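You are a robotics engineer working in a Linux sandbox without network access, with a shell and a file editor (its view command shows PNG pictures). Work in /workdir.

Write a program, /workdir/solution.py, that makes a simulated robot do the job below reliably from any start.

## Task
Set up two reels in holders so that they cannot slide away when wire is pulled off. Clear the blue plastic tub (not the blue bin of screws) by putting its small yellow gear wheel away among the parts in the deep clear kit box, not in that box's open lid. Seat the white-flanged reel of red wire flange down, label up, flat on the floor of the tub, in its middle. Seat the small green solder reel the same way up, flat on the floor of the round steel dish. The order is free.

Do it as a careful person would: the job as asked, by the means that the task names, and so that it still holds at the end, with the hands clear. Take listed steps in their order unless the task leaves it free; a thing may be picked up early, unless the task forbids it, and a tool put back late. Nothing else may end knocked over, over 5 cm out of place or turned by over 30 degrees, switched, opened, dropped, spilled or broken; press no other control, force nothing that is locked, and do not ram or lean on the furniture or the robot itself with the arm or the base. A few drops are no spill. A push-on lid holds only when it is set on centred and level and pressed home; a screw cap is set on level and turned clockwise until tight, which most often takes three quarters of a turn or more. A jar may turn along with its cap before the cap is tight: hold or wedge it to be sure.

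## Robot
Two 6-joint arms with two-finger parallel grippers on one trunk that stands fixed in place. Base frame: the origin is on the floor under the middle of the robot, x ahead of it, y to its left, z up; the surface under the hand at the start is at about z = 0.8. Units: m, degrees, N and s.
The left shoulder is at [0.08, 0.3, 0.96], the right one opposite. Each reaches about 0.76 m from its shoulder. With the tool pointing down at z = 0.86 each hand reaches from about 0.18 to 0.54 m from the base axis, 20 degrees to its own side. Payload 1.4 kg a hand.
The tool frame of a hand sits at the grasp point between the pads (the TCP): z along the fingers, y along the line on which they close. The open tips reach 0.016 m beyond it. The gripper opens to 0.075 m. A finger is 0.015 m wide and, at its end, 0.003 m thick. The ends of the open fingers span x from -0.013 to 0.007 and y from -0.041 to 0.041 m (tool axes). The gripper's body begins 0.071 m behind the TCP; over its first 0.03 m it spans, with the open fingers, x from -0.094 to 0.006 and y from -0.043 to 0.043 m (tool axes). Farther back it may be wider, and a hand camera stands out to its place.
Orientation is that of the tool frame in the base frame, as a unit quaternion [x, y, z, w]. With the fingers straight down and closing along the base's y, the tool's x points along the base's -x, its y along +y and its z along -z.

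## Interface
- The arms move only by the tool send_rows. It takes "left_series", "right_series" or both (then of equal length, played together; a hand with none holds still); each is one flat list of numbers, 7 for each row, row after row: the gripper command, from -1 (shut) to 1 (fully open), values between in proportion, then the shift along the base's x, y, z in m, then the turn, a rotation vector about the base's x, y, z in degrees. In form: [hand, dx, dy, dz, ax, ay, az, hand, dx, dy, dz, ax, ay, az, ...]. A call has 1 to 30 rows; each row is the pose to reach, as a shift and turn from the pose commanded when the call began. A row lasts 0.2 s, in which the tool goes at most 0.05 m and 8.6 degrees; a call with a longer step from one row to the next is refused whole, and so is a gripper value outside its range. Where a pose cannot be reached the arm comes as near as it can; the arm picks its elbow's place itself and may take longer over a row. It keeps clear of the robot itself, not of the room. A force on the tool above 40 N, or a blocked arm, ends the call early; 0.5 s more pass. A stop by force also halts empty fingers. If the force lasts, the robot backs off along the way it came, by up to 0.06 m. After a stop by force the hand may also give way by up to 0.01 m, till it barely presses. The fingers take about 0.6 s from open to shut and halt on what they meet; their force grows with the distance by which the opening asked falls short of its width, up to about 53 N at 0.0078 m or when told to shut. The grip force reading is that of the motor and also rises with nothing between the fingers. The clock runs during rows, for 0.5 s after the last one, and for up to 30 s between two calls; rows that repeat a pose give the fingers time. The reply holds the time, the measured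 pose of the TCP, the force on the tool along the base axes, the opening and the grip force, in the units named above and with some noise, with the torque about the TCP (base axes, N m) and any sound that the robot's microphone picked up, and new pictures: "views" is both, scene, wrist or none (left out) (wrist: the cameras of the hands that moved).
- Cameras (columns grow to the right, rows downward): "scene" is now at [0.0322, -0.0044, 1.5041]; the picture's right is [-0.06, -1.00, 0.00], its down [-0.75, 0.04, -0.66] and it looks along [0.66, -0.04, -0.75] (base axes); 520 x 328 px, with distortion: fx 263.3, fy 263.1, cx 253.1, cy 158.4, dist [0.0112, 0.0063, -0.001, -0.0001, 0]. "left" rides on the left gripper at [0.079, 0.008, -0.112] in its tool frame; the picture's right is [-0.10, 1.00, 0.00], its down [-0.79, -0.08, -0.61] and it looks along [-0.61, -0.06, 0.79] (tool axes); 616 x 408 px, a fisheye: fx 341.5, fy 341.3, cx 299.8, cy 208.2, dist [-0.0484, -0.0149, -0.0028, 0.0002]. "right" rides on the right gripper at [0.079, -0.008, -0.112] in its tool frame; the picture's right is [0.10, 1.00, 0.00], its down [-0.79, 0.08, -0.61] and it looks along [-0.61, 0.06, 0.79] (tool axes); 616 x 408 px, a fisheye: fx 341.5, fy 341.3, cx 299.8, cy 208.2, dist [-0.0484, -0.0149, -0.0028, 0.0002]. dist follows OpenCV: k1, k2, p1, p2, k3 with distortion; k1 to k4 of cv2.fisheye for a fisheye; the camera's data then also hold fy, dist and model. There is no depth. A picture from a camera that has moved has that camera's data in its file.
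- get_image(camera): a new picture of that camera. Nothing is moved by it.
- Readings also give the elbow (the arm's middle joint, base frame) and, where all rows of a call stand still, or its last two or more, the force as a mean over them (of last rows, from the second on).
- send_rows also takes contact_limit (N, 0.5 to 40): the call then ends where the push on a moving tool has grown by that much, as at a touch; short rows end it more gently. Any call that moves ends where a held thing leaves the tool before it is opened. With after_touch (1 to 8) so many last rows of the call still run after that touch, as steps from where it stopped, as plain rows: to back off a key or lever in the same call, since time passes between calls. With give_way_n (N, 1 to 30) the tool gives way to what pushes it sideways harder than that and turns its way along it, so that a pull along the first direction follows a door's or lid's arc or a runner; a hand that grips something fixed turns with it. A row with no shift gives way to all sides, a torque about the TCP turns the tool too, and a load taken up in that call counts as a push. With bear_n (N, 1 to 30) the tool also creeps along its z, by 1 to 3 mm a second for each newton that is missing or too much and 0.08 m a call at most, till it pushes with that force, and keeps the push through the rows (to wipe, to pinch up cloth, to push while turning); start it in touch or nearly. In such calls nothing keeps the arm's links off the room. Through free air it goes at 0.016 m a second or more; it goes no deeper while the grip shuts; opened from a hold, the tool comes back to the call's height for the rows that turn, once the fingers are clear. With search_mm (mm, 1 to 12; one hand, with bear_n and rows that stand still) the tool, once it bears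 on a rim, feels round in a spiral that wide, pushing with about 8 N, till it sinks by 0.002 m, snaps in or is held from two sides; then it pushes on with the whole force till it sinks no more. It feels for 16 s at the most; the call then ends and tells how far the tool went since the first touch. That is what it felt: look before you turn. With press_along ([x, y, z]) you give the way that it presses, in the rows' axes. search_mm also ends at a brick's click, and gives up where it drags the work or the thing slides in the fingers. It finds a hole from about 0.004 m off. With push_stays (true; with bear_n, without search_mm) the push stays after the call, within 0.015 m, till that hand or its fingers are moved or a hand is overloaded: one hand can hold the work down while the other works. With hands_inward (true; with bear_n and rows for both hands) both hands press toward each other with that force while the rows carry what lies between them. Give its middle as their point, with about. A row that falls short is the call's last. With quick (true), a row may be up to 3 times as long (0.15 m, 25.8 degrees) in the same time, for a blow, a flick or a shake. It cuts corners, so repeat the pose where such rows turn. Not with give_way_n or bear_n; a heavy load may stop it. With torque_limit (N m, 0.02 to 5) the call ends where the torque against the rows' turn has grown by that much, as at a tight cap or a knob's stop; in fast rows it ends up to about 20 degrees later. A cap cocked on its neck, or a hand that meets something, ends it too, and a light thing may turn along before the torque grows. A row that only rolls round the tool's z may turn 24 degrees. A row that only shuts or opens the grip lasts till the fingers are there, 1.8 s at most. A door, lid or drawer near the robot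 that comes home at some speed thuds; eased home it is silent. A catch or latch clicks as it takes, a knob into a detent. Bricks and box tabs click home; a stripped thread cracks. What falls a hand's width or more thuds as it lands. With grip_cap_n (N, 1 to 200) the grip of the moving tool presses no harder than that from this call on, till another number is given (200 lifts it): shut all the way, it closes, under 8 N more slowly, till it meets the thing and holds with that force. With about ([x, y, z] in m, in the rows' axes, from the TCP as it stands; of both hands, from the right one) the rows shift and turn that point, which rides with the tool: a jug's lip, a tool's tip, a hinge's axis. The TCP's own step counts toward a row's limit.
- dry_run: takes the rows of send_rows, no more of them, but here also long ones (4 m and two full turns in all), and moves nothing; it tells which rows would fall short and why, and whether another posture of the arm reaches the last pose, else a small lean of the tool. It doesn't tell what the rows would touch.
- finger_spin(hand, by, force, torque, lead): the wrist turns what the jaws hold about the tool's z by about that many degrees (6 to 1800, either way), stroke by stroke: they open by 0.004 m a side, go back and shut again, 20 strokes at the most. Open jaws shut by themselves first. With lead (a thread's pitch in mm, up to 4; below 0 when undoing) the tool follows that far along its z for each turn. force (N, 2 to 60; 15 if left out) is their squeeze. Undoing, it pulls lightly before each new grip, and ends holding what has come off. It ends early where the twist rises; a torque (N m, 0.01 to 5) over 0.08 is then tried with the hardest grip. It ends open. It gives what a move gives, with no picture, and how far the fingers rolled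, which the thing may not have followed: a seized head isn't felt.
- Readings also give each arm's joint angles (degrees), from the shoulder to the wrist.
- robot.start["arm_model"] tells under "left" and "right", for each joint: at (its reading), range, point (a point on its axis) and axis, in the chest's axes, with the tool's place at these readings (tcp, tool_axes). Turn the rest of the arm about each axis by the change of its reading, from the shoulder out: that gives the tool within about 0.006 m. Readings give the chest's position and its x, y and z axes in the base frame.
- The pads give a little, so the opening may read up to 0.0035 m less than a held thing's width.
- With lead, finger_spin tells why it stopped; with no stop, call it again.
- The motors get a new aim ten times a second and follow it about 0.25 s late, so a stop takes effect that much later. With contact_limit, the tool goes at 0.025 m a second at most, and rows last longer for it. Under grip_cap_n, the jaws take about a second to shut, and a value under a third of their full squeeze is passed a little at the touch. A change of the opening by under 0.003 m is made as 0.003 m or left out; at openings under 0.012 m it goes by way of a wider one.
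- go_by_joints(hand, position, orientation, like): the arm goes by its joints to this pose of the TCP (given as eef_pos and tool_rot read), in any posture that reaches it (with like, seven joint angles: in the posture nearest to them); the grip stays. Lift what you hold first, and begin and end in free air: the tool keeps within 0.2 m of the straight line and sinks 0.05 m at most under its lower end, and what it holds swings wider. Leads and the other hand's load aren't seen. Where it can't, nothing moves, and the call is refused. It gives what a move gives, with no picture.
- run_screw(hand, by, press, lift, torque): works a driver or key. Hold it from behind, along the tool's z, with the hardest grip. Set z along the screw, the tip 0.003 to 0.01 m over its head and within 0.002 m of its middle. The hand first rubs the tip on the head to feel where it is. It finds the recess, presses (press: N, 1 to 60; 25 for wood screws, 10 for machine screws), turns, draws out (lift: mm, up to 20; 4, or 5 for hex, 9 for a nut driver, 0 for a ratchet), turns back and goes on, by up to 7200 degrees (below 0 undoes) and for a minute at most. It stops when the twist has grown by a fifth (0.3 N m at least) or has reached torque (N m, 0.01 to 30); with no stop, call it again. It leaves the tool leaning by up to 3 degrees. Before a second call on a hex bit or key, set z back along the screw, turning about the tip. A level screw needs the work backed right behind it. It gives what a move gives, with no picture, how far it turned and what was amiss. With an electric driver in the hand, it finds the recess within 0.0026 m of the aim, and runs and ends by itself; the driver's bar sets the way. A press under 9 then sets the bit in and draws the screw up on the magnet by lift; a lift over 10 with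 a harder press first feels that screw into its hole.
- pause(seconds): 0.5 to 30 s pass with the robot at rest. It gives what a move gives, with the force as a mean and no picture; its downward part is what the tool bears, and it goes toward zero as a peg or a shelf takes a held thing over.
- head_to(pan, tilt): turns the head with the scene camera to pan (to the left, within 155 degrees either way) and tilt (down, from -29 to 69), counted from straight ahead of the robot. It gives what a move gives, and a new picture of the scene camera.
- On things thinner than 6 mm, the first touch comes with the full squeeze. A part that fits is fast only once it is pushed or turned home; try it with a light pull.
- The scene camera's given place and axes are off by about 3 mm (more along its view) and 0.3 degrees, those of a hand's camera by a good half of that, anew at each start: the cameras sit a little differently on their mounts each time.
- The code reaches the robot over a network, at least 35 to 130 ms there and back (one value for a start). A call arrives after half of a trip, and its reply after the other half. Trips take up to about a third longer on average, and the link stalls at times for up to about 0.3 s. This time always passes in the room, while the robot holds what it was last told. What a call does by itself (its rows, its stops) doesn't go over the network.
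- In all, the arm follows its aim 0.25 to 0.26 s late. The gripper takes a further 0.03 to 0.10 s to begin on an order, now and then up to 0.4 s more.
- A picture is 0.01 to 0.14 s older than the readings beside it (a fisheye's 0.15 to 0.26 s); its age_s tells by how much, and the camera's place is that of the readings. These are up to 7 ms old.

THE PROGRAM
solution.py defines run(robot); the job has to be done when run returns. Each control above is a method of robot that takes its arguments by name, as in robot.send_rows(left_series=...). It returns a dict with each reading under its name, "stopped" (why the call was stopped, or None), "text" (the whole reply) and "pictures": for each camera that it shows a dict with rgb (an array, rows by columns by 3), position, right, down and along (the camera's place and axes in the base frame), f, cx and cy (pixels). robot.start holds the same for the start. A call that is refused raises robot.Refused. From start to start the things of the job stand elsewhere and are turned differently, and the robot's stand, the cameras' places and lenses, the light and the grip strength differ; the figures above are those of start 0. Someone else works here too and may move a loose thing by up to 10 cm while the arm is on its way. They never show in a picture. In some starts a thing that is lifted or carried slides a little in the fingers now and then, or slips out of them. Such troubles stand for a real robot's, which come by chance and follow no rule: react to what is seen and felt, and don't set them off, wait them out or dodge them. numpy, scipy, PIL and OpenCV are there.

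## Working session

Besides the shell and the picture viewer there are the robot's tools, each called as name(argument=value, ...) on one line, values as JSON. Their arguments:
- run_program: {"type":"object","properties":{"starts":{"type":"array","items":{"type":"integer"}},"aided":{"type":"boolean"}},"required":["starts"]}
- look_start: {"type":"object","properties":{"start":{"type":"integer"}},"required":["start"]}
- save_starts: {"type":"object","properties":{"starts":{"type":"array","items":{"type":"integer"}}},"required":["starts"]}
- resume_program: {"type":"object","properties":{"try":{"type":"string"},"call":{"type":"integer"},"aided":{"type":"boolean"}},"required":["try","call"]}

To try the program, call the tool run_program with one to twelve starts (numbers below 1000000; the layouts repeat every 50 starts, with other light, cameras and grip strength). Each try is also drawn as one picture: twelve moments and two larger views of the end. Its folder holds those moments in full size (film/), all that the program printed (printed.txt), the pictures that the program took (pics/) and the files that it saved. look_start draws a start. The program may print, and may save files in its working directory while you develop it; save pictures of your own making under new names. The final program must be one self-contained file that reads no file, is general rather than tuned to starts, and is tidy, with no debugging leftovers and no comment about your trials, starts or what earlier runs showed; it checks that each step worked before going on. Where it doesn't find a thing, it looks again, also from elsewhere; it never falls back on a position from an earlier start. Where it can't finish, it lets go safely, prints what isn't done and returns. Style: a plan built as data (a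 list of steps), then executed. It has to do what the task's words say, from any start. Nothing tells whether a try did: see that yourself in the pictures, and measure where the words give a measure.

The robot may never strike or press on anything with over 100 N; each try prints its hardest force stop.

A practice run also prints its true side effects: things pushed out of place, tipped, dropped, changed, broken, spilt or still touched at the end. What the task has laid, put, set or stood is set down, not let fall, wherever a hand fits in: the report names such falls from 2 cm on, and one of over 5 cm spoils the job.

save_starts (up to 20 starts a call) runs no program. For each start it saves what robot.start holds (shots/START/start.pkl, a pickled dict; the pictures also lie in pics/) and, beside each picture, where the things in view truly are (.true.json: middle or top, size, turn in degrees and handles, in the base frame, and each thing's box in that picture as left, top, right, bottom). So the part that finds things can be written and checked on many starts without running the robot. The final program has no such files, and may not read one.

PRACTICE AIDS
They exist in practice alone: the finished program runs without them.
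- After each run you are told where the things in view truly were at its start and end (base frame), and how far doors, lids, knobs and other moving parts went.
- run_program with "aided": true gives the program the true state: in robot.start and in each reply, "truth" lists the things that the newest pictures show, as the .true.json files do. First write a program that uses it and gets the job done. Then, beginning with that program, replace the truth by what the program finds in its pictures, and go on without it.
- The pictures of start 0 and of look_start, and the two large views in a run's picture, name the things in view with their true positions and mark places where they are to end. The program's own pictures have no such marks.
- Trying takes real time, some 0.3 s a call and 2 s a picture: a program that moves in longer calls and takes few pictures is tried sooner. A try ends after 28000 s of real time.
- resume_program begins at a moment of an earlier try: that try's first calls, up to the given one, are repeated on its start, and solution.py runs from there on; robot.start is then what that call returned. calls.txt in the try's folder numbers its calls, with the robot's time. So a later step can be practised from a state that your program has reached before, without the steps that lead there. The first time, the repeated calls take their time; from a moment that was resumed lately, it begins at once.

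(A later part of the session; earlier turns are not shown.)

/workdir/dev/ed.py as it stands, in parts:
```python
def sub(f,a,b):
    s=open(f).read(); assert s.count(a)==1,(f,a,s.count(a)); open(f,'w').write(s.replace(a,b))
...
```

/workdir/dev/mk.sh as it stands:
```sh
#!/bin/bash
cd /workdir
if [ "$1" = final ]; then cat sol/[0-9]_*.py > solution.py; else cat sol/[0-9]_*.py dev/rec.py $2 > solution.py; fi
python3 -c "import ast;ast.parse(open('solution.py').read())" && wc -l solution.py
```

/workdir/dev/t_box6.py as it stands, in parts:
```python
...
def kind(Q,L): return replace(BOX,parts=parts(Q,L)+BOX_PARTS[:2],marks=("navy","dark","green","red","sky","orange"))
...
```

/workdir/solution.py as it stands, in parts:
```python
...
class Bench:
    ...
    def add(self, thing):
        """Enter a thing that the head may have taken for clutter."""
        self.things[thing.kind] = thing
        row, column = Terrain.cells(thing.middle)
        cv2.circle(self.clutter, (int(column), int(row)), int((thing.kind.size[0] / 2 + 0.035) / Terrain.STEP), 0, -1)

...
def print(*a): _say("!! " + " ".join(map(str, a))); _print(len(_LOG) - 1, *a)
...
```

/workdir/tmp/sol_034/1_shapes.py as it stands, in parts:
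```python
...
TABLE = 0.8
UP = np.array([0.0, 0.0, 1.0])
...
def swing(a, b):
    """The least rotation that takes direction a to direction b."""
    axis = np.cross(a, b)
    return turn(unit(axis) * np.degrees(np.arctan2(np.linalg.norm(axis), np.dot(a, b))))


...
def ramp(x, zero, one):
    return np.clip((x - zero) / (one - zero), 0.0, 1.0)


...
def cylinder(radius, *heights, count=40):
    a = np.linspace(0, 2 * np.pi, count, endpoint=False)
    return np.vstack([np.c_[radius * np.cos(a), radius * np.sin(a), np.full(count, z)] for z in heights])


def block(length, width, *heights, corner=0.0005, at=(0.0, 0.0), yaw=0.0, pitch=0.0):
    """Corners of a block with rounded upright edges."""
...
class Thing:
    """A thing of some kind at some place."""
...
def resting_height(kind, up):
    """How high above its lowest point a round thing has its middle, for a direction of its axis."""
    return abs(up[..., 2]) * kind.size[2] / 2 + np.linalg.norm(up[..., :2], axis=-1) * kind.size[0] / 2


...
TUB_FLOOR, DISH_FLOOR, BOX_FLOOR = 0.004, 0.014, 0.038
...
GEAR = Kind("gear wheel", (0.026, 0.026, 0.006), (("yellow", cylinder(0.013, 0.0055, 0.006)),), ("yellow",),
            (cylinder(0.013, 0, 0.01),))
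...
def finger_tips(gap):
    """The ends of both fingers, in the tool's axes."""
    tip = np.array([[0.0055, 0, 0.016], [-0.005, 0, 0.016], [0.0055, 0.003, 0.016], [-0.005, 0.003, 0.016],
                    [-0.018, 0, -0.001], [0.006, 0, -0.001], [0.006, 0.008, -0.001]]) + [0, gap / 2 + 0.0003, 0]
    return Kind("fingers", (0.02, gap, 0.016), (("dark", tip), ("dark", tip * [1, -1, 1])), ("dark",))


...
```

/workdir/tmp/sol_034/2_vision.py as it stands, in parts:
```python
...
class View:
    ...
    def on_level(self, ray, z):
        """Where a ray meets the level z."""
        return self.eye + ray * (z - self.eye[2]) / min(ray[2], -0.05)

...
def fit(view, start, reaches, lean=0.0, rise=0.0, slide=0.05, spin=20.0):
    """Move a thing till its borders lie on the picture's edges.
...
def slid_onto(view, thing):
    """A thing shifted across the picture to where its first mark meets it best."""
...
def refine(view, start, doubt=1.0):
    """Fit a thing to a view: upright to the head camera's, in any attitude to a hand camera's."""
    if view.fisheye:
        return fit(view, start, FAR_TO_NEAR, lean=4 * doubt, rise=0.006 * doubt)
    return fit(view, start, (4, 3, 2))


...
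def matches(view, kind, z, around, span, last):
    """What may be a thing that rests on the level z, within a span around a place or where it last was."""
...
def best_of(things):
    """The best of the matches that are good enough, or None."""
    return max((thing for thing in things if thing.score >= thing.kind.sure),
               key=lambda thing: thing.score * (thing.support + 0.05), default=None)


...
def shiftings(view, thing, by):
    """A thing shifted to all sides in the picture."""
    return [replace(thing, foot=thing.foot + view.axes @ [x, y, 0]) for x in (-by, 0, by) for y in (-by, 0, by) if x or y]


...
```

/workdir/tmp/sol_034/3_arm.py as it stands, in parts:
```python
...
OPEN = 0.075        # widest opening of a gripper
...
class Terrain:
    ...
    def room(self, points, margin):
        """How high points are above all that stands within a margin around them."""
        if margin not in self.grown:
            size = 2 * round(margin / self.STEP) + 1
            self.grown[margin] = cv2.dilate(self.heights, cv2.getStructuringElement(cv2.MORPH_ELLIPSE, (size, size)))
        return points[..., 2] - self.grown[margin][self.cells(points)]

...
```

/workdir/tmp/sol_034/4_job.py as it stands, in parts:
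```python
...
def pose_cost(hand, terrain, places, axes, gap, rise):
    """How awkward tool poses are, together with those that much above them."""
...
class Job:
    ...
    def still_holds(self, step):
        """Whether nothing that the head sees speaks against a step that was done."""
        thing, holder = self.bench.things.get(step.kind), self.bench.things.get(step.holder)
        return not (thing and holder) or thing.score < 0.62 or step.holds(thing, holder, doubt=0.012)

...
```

```bash
cd /workdir; sed -n 300,600p sol/4_job.py
```

```text
            self.bench.things[kind] = replace(thing, axes=np.eye(3))
        return self.bench[kind]

    def inspect(self, kind):
        """Look a reel's flange in the face. Gives the reel with the labelled flange as its top."""
        reel = self.bench[kind]
        hand = self.peek(reel.middle, [up for up in (reel.up, -reel.up) if up[2] > -0.4], 42, 0.2)
        reel = self.see_loose(hand, kind)
        view = hand.look().into(self.bench.holder_at(reel.middle))
        reel = reel if (view.eye - reel.middle) @ reel.up > 0 else reel.flipped()
        return reel if label_shows(view, reel) else reel.flipped()

    def see_held(self, hand, view):
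        """Find how the held thing lies in the fingers; it may have slid or tipped in them."""
        def match(start):
            return fit(view, start, FAR_TO_NEAR, lean=8, rise=0.006, slide=0.006)

        held = match(hand.held)
        if held.kind in REELS and held.support < 0.4:
            starts = shiftings(view, hand.held, 0.008) + leanings(hand.held, 20)
            held = max([held, *map(match, starts)], key=lambda thing: thing.support)
        if held.score > 0.6 * held.kind.sure:
            hand.hold(held)
        self.last_seen[held.kind] = hand.held

    def see_holder(self, hand, kind):
        """Look at the held thing and at the holder under it."""
        view = hand.look()
        self.see_held(hand, view.into(self.bench[kind]))
        if kind is not BARE:
            self.see(hand, view.without([hand.held.world(hand.load.kind.solids[0])], 3), kind)
        return self.bench[kind]

    # ---- moving things

    def clear_hands(self, but=None):
        for hand in 2 * self.hands:     # a hand that is stopped on its way gets a second go
            if hand is not but:
                with suppress(Stuck):
                    hand.park(self.bench.terrain())

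    def approach(self, step):
        """Bring the better hand over the thing, following it if it moves. Gives the hand and its axes."""
        hands = self.hands
        for _ in range(7):
            thing, terrain = self.bench[step.kind], self.bench.terrain(step.kind)
            way = self.bench.way_out(thing)
            cornered = way is not None
            cost, axes, hand = cheapest((*(best_drag(hand, thing, terrain) if cornered else
                                           best_grasp(hand, step, thing, self.bench[step.holder], terrain)), hand)
                                        for hand in hands)
            if cost > self.TOO_AWKWARD:
                raise Stuck(f"no hand can get at the {step.kind.name}")
            self.clear_hands(but=hand)
            hand.opening = 0 if cornered else step.opening
            hover = hand.within_reach(step.grasp(thing, axes) + UP * 0.06 - 0.008 * unit(axes[:, 2] * [1, 1, 0]), axes)
            arrived = len(hands) == 1 and apart(hover, hand.place) < 0.03
            if arrived and np.linalg.norm(turn_between(hand.axes, axes)) < 15:
                if not cornered:
                    return hand, axes
                self.drag(hand, step.kind, axes, way)
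            else:
                hand.travel(hover, axes, self.bench.terrain())
            self.see_loose(hand, step.kind)
            hands = [hand]
        raise Stuck(f"the {step.kind.name} doesn't stay where it can be taken")

    def drag(self, hand, kind, axes, way):
        """Press the shut fingertips lightly on a thing and draw it some way."""
        hand.set_opening(0)
        thing = self.bench[kind]
        touch = thing.world(HUB) + 0.003 * unit(way) - axes @ TIPS
        hand.settle(touch + UP * 0.03, axes, (0.002, 0.001, 0.006))
        hand.creep(touch + UP * 0.005, axes)
        hand.touch_down(0.009)
        hand.creep(hand.place + way, axes, bearing=True)
        self.bench.things[kind] = replace(thing, foot=thing.foot + way)
        hand.rise(touch[2] + 0.04)

    def straddle(self, hand, step, axes):
        """Line the open fingers up over the thing and lower them around it."""
        slack = (step.opening - step.kind.size[0]) / 2
        thing, above = self.bench[step.kind], unit(UP - axes[2, 1] * axes[:, 1])

        def miss():
            nonlocal thing
            last, thing = thing, self.see_loose(hand, step.kind)
            if apart(last.foot, thing.foot) > 0.012:
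                raise Moved(f"the {step.kind.name} has moved")
            return step.grasp(thing, axes) - hand.place

        for _ in range(5):
            hand.settle(step.grasp(thing, axes) + above * 0.03, axes, (0.003, 0.25 * slack, 0.005))
            if abs(miss() @ axes[:, 1]) < 0.35 * slack:
                break
        last_bit = 0.005 if step.kind is GEAR else 0.0
        for _ in range(4):
            free = hand.creep(step.grasp(thing, axes) + UP * last_bit, axes)
            off = miss()
            if abs(off @ axes[:, 1]) > slack + 0.001:
                raise Moved(f"the {step.kind.name} isn't between the fingers")
            if off[2] > -last_bit - 0.003 and apart(off, (0, 0)) < 0.004:
                if last_bit:
                    hand.touch_down(0.003 - off[2])
                return
            if not free:
                break
        raise hand.held_back(f"the fingers don't go down around the {step.kind.name}")

    def pick(self, hand, step):
        """Shut the fingers on the thing, lift it a little and see how it is held."""
        hand.set_opening(0)
        if abs(hand.gap - step.kind.size[0]) > 0.006:
            hand.set_opening(step.opening)
            raise Stuck(f"the fingers missed the {step.kind.name}")
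        thing = self.last_seen[step.kind] = self.bench.things.pop(step.kind)
        self.origin = hand.place, hand.axes
        self.lifted.add(step.kind)
        hand.hold(thing)
        hand.rise(hand.place[2] + 0.008)
        self.see_held(hand, hand.look().into(self.bench.holder_at(thing.middle)))

    def carry(self, hand, step):
        """Bring the held thing over its spot, following the holder if it moves. Gives the tool's axes."""
        for _ in range(4):
            holder, terrain = self.bench[step.holder], self.bench.terrain()
            cost, axes = best_release(hand, step, holder, hand.load, terrain)
            if cost > self.TOO_AWKWARD:
                raise Stuck(f"the hand can't get at the {step.holder.name}")
            hand.travel(step.release(holder, hand.load, axes) + UP * step.over, axes, terrain)
            hand.rise(hand.place[2] + holder.top[2] + self.OVERLOOK - hand.eye[2])
            if apart(self.see_holder(hand, step.holder).foot, holder.foot) < 0.02:
                return best_release(hand, step, self.bench[step.holder], hand.load, self.bench.terrain())[1]
        raise Stuck(f"the {step.holder.name} keeps moving")

    def put(self, hand, step, axes):
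        """Lower the held thing onto its spot, looking on the way, till it rests there."""
        def goal(rise):
            place = step.release(self.bench[step.holder], hand.load, axes) + UP * rise
            return hand.within_reach(place - hand.drift * (rise < 0.02), axes)

        def look():
            if hand.eye[2] > self.bench[step.holder].top[2] + self.OVERLOOK:
                self.see_holder(hand, step.holder)

        within, play = 0.25 * step.leeway, 0.008 if step.flat and step.holder is not BARE else 0.02
        for rise in (step.over - 0.006, 0.009):
            for _ in range(4):
                axes = step.levelled(axes, hand.load)
                if rise < 0.02 and hand.place[2] > goal(rise)[2] + 0.008:
                    if not hand.creep(goal(rise), axes):
                        break
                else:
                    hand.settle(goal(rise), axes, (within, within, 0.004))
                look()
                askew = np.linalg.norm(turn_between(hand.axes, step.levelled(hand.axes, hand.load)))
                if not step.flat or (apart(goal(rise), hand.place) < 1.5 * within and askew < 2.5):
                    break
        hand.touch_down(hand.place[2] - goal(0)[2] + 0.75 * play)
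        look()
        if hand.place[2] - goal(0)[2] > play:
            raise Stuck(f"the {step.kind.name} doesn't go down into the {step.holder.name}")

    def let_go(self, hand, step):
        """Open the fingers around the thing that has been set down and lift them clear."""
        self.bench.things[step.kind], hand.load = hand.held, None
        self.lifted.discard(step.kind)
        hand.set_opening(step.opening)
        hand.rise(hand.place[2] + 0.035)
        hand.rise(hand.place[2] + self.bench[step.holder].top[2] + 2.5 * self.OVERLOOK - hand.eye[2])

    def check(self, hand, step):
        """Make sure that the thing rests where it should: with the hand's camera, else from elsewhere."""
        try:
            self.see_loose(hand, step.kind)
        except Stuck:
            self.survey((step.kind, step.holder))
            self.find(step.holder, step.kind)
        if not step.holds(self.bench[step.kind], self.bench[step.holder]):
            raise Stuck(f"the {step.kind.name} didn't come to rest in its place")

    def put_back(self, hand, step):
        """Set the held thing down where it was taken."""
        place, axes = self.origin
        hand.travel(place + UP * 0.04, axes, self.bench.terrain())
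        hand.settle(place + UP * 0.04, axes, (0.002, 0.002, 0.005))
        hand.creep(place + UP * 0.006, axes)
        hand.touch_down(hand.place[2] - place[2] + 0.004)
        self.let_go(hand, step)

    def transfer(self, step):
        """Take the thing to its spot, unless a close look shows that it has been set down there. Gives the hand."""
        for _ in range(3):
            hand, axes = self.approach(step)
            if step.kind not in self.lifted and step.holds(self.bench[step.kind], self.bench[step.holder]):
                return hand
            try:
                self.straddle(hand, step, axes)
            except Moved:
                hand.rise(self.bench[step.kind].top[2] + 0.05)
                continue
            self.pick(hand, step)
            self.put(hand, step, self.carry(hand, step))
            self.let_go(hand, step)
            return hand
        raise Stuck(f"the {step.kind.name} keeps moving")

    def set_right(self, step):
        """Stand a reel that has fallen over label up on the bare bench; if need be, lay it down handily first."""
        def cost(errand, reel):
            return min(best_grasp(hand, errand, reel, self.bench[BARE], self.bench.terrain(step.kind))[0]
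                       for hand in self.hands)

        stand = replace(step, holder=BARE, spot=(0, 0, 0), leeway=0.02, over=0.03, lean=8)
        lay = replace(stand, lean=80)
        for _ in range(4):
            reel = self.bench.things[step.kind] = self.inspect(step.kind)
            if reel.lean < 40:
                return
            self.bench.things[BARE] = self.bench.bare_spot(reel.middle)
            _, errand, self.bench.things[step.kind] = cheapest(
                (cost(errand, way) + 8 * (errand is lay), errand, way)
                for errand, way in ((stand, reel), (lay, reel), (lay, reel.flipped())))
            self.transfer(errand)
        raise Stuck(f"the {step.kind.name} doesn't stay on its flange")

    # ---- the plan

    def carry_out(self, step, again):
        """One try at a step. After a mishap the thing may be anywhere and any way up."""
        self.find(step.holder, step.kind)
        if not step.flat and step.holds(self.bench[step.kind], self.bench[step.holder]):
            return
        if again:
            self.search(step.kind)
            if step.kind in REELS:
                self.set_right(step)
        self.check(self.transfer(step), step)

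    def recover(self, step):
        """Leave both hands empty and clear of all things after a try that failed."""
        for hand in self.hands:
            with suppress(Stuck):
                if hand.load:
                    self.put_back(hand, step)
            with suppress(Stuck):
                if hand.load:
                    hand.touch_down(0.04)
                    self.let_go(hand, step)
            with suppress(Stuck):
                hand.rise(TABLE + 0.13)

    def still_holds(self, step):
        """Whether nothing that the head sees speaks against a step that was done."""
        thing, holder = self.bench.things.get(step.kind), self.bench.things.get(step.holder)
        return not (thing and holder) or thing.score < 0.62 or step.holds(thing, holder, doubt=0.012)

    def work(self, plan):
        """Try the steps till all are done and still hold. Gives those that aren't done, with the reason."""
        due, tries = {step: "not begun" for step in plan}, {step: 0 for step in plan}
        while True:
            self.survey([step.holder for step in plan] + [step.kind for step in due])
            due.update({step: "it didn't stay there" for step in plan if step not in due and not self.still_holds(step)})
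            ready = [step for step in plan if step in due and tries[step] < self.TRIES and self.bench.is_free(step)]
            if not ready:
                return due
            step = ready[0]
            tries[step] += 1
            try:
                self.carry_out(step, again=tries[step] > 1)
                del due[step]
            except Stuck as trouble:
                print(f"{step.what}, try {tries[step]}: {trouble}")
                due[step] = str(trouble)
                self.recover(step)


PLAN = [
    Step("gear wheel in the kit box", GEAR, BOX, spot=(-0.042, -0.033, BOX_FLOOR), leeway=0.012, over=0.034,
         pinch=0.002, depth=0.016, opening=0.038, flat=False),
    Step("wire reel in the tub", WIRE, TUB, spot=(0, 0, TUB_FLOOR), leeway=0.005, over=0.044,
         pinch=0.0436, depth=-0.002, opening=OPEN),
    Step("solder reel in the dish", SOLDER, DISH, spot=(0, 0, DISH_FLOOR), leeway=0.012, over=0.028,
         pinch=0.0255, depth=-0.002, opening=0.064),
]


def run(robot):
    undone = Job(robot).work(PLAN)
    for step, reason in undone.items():
        print(f"not done: {step.what} ({reason})")
    if not undone:
        print("all done")
```

```bash
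cd /workdir; dev/mk.sh final; awk '{ if (length($0) > 120) print FILENAME":"NR": "length($0) }' solution.py; python3 -m pyflakes solution.py 2>&1 | head; python3 - <<'E'
import ast,re,collections
src=open('solution.py').read()
t=ast.parse(src)
names=set()
for n in ast.walk(t):
    if isinstance(n,(ast.FunctionDef,ast.ClassDef)): names.add(n.name)
    elif isinstance(n,ast.Name) and isinstance(n.ctx,ast.Store): names.add(n.id)
    elif isinstance(n,ast.Attribute) and isinstance(n.ctx,ast.Store): names.add(n.attr)
    elif isinstance(n,ast.arg): names.add(n.arg)
for nm in sorted(names):
    c=len(re.findall(r'\b'+re.escape(nm)+r'\b',src))
    if c<2: print('once:',nm)
# unused locals
for f in ast.walk(t):
    if isinstance(f,ast.FunctionDef):
        st={n.id for n in ast.walk(f) if isinstance(n,ast.Name) and isinstance(n.ctx,ast.Store)}|{a.arg for a in f.args.args}
        ld={n.id for n in ast.walk(f) if isinstance(n,ast.Name) and isinstance(n.ctx,ast.Load)}
        u=st-ld-{'_','self','cls'}
        if u: print(f.name,u)
E
grep -n -i -E "truth|open\(|debug|trial|start [0-9]|run [0-9]" solution.py
```

```text
1605 solution.py
solution.py:160: 121
solution.py:165: 122
solution.py:577: 121
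solution.py:644: 122
solution.py:904: 127
solution.py:982: 124
solution.py:1114: 123
solution.py:1180: 121
solution.py:1291: 123
solution.py:1575: 121
python3.13: No module named pyflakes
once: __getitem__
```

```bash
cd /workdir; cat dev/ed.py; awk '{ if (length($0) > 120) print FILENAME":"FNR": "$0 }' sol/*.py
```

```text
def sub(f,a,b):
    s=open(f).read(); assert s.count(a)==1,(f,a,s.count(a)); open(f,'w').write(s.replace(a,b))
def cut(f,a,b,new=''):
    s=open(f).read(); assert s.count(a)==1,(f,a,s.count(a)); i=s.index(a); j=s.index(b,i); open(f,'w').write(s[:i]+new+s[j:])
S,V,A,J,R=['/workdir/'+n for n in('sol/1_shapes.py','sol/2_vision.py','sol/3_arm.py','sol/4_job.py','dev/rec.py')]
sol/1_shapes.py:160: GEAR_SIDE = replace(GEAR, parts=(("yellow", cylinder(0.0127, 0.0005, 0.006)), ("yellow", cylinder(0.0045, 0.006, 0.01))))
sol/1_shapes.py:165:            ("blue",), (block(0.084, 0.1, 0.036, corner=0.0065), block(0.077, 0.093, TUB_FLOOR, corner=0.004)), period=180)
sol/2_vision.py:368:             posed = [Thing(kind, view.on_level(ray, z + resting_height(kind, up)) - up * kind.size[2] / 2, swing(UP, up))
sol/2_vision.py:435:     return [replace(thing, foot=thing.foot + view.axes @ [x, y, 0]) for x in (-by, 0, by) for y in (-by, 0, by) if x or y]
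sol/3_arm.py:247:         return sum(10 * ramp(np.linalg.norm(places - place, axis=-1), 0.1, 0.05) * ramp((axes * then).sum(axis=(1, 2)), 2.7, 3)
sol/3_arm.py:325:         tips = fit(view, Thing(finger_tips(self.gap), self.place, self.read_axes), (8, 5, 3, 2, 2), rise=0.002, slide=0.003)
sol/4_job.py:101:     cost = pose_cost(hand, terrain, places, axes, OPEN, 0) + (amiss / 10) ** 2 + 3 * ramp((axes @ sight)[:, 2], -0.6, -0.2)
sol/4_job.py:167:         found = [thing for thing in matches(view, kind, TABLE, around, span, last) if solid.room(thing.foot, 0) > -0.025]
sol/4_job.py:278:         found = best_of([refine(view, guess) for guess in (start, slid_onto(view, start), *shiftings(view, start, 0.008))])
sol/4_job.py:562:             due.update({step: "it didn't stay there" for step in plan if step not in due and not self.still_holds(step)})
```

```bash
cd /workdir; python3 - <<'E'
exec(open('dev/ed.py').read())
sub(S,'''GEAR_SIDE = replace(GEAR, parts=(("yellow", cylinder(0.0127, 0.0005, 0.006)), ("yellow", cylinder(0.0045, 0.006, 0.01))))
''','''GEAR_SIDE = replace(GEAR, parts=(("yellow", cylinder(0.0127, 0.0005, 0.006)),       # as it looks from low down
                                 ("yellow", cylinder(0.0045, 0.006, 0.01))))
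''')
sub(S,'''block(0.077, 0.093, TUB_FLOOR, corner=0.004)), period=180)''','''block(0.077, 0.093, TUB_FLOOR, corner=0.004)),
           period=180)''')
sub(V,'''            posed = [Thing(kind, view.on_level(ray, z + resting_height(kind, up)) - up * kind.size[2] / 2, swing(UP, up))
                     for up in ups]
''','''            middles = [view.on_level(ray, z + resting_height(kind, up)) for up in ups]
            posed = [Thing(kind, middle - up * kind.size[2] / 2, swing(UP, up)) for middle, up in zip(middles, ups)]
''')
sub(V,'''    return [replace(thing, foot=thing.foot + view.axes @ [x, y, 0]) for x in (-by, 0, by) for y in (-by, 0, by) if x or y]
''','''    return [replace(thing, foot=thing.foot + view.axes @ [x, y, 0])
            for x in (-by, 0, by) for y in (-by, 0, by) if x or y]
''')
sub(A,'''        return sum(10 * ramp(np.linalg.norm(places - place, axis=-1), 0.1, 0.05) * ramp((axes * then).sum(axis=(1, 2)), 2.7, 3)
                   for place, then in self.blocked)
''','''        return sum(10 * ramp(np.linalg.norm(places - place, axis=-1), 0.1, 0.05)
                   * ramp((axes * then).sum(axis=(1, 2)), 2.7, 3) for place, then in self.blocked)
''')
sub(A,'''        tips = fit(view, Thing(finger_tips(self.gap), self.place, self.read_axes), (8, 5, 3, 2, 2), rise=0.002, slide=0.003)
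''','''        due = Thing(finger_tips(self.gap), self.place, self.read_axes)
        tips = fit(view, due, (8, 5, 3, 2, 2), rise=0.002, slide=0.003)
''')
sub(J,'''    cost = pose_cost(hand, terrain, places, axes, OPEN, 0) + (amiss / 10) ** 2 + 3 * ramp((axes @ sight)[:, 2], -0.6, -0.2)
''','''    cost = (pose_cost(hand, terrain, places, axes, OPEN, 0) + (amiss / 10) ** 2
            + 3 * ramp((axes @ sight)[:, 2], -0.6, -0.2))
''')
sub(J,'''        found = [thing for thing in matches(view, kind, TABLE, around, span, last) if solid.room(thing.foot, 0) > -0.025]
''','''        found = [thing for thing in matches(view, kind, TABLE, around, span, last)
                 if solid.room(thing.foot, 0) > -0.025]
''')
sub(J,'''        found = best_of([refine(view, guess) for guess in (start, slid_onto(view, start), *shiftings(view, start, 0.008))])
''','''        guesses = [start, slid_onto(view, start), *shiftings(view, start, 0.008)]
        found = best_of([refine(view, guess) for guess in guesses])
''')
sub(J,'''            due.update({step: "it didn't stay there" for step in plan if step not in due and not self.still_holds(step)})
''','''            due.update({step: "it didn't stay there" for step in plan
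                        if step not in due and not self.still_holds(step)})
''')
E
dev/mk.sh final; awk '{ if (length($0) > 120) print FILENAME":"FNR": "$0 }' sol/*.py; cp -r sol tmp/sol_036; cat dev/t_plan.py | head -30
```

```text
1613 solution.py
# t_plan.py a b [srcdir]
import sys
src=open('/workdir/dev/vt.py').read()
if len(sys.argv)>3: src=src.replace('/workdir/sol/',sys.argv[3]+'/')
exec(src)
class R: pass
for s in range(int(sys.argv[1]),int(sys.argv[2])):
    r=R(); r.start=pickle.load(open(f'/workdir/shots/{s}/start.pkl','rb')); j=Job(r); b=j.bench
    for h in j.hands: h.parked=True
    T={t['name']:t for c in('scene','left','right') for t in json.load(open(f'/workdir/shots/{s}/pics/000_{c}.true.json'))['things']}
    b.things={k:true_thing(T[n]) for n,k in NAMES.items() if n in T}
    out=f'{s:2d}'
    for st in PLAN:
        if st.kind not in b.things or st.holder not in b.things: out+=' | missing'; continue
        th,ho=b[st.kind],b[st.holder]; te=b.terrain(st.kind)
        c,A,h=min(((*best_grasp(h,st,th,ho,te),h) for h in j.hands),key=lambda o:o[0])
        p=st.grasp(th,A); load=replace(th,foot=(th.foot-p)@A,axes=A.T@th.axes); c2,B=best_release(h,st,ho,load,te)
        e=Rotation.from_matrix(A).as_euler('ZYZ',degrees=True); f=Rotation.from_matrix(B).as_euler('ZYZ',degrees=True)
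        out+=f' | {h.side[0]} {c:4.1f} h{e[0]-h.arm.heading(th.foot):4.0f} t{180-e[1]:3.0f} >{c2:4.1f} h{f[0]-h.arm.heading(ho.world(st.spot)):4.0f} t{180-f[1]:3.0f} r{f[2]:3.0f}'
        b.things[st.kind]=Thing(st.kind,ho.world(st.spot))
    print(out)
```

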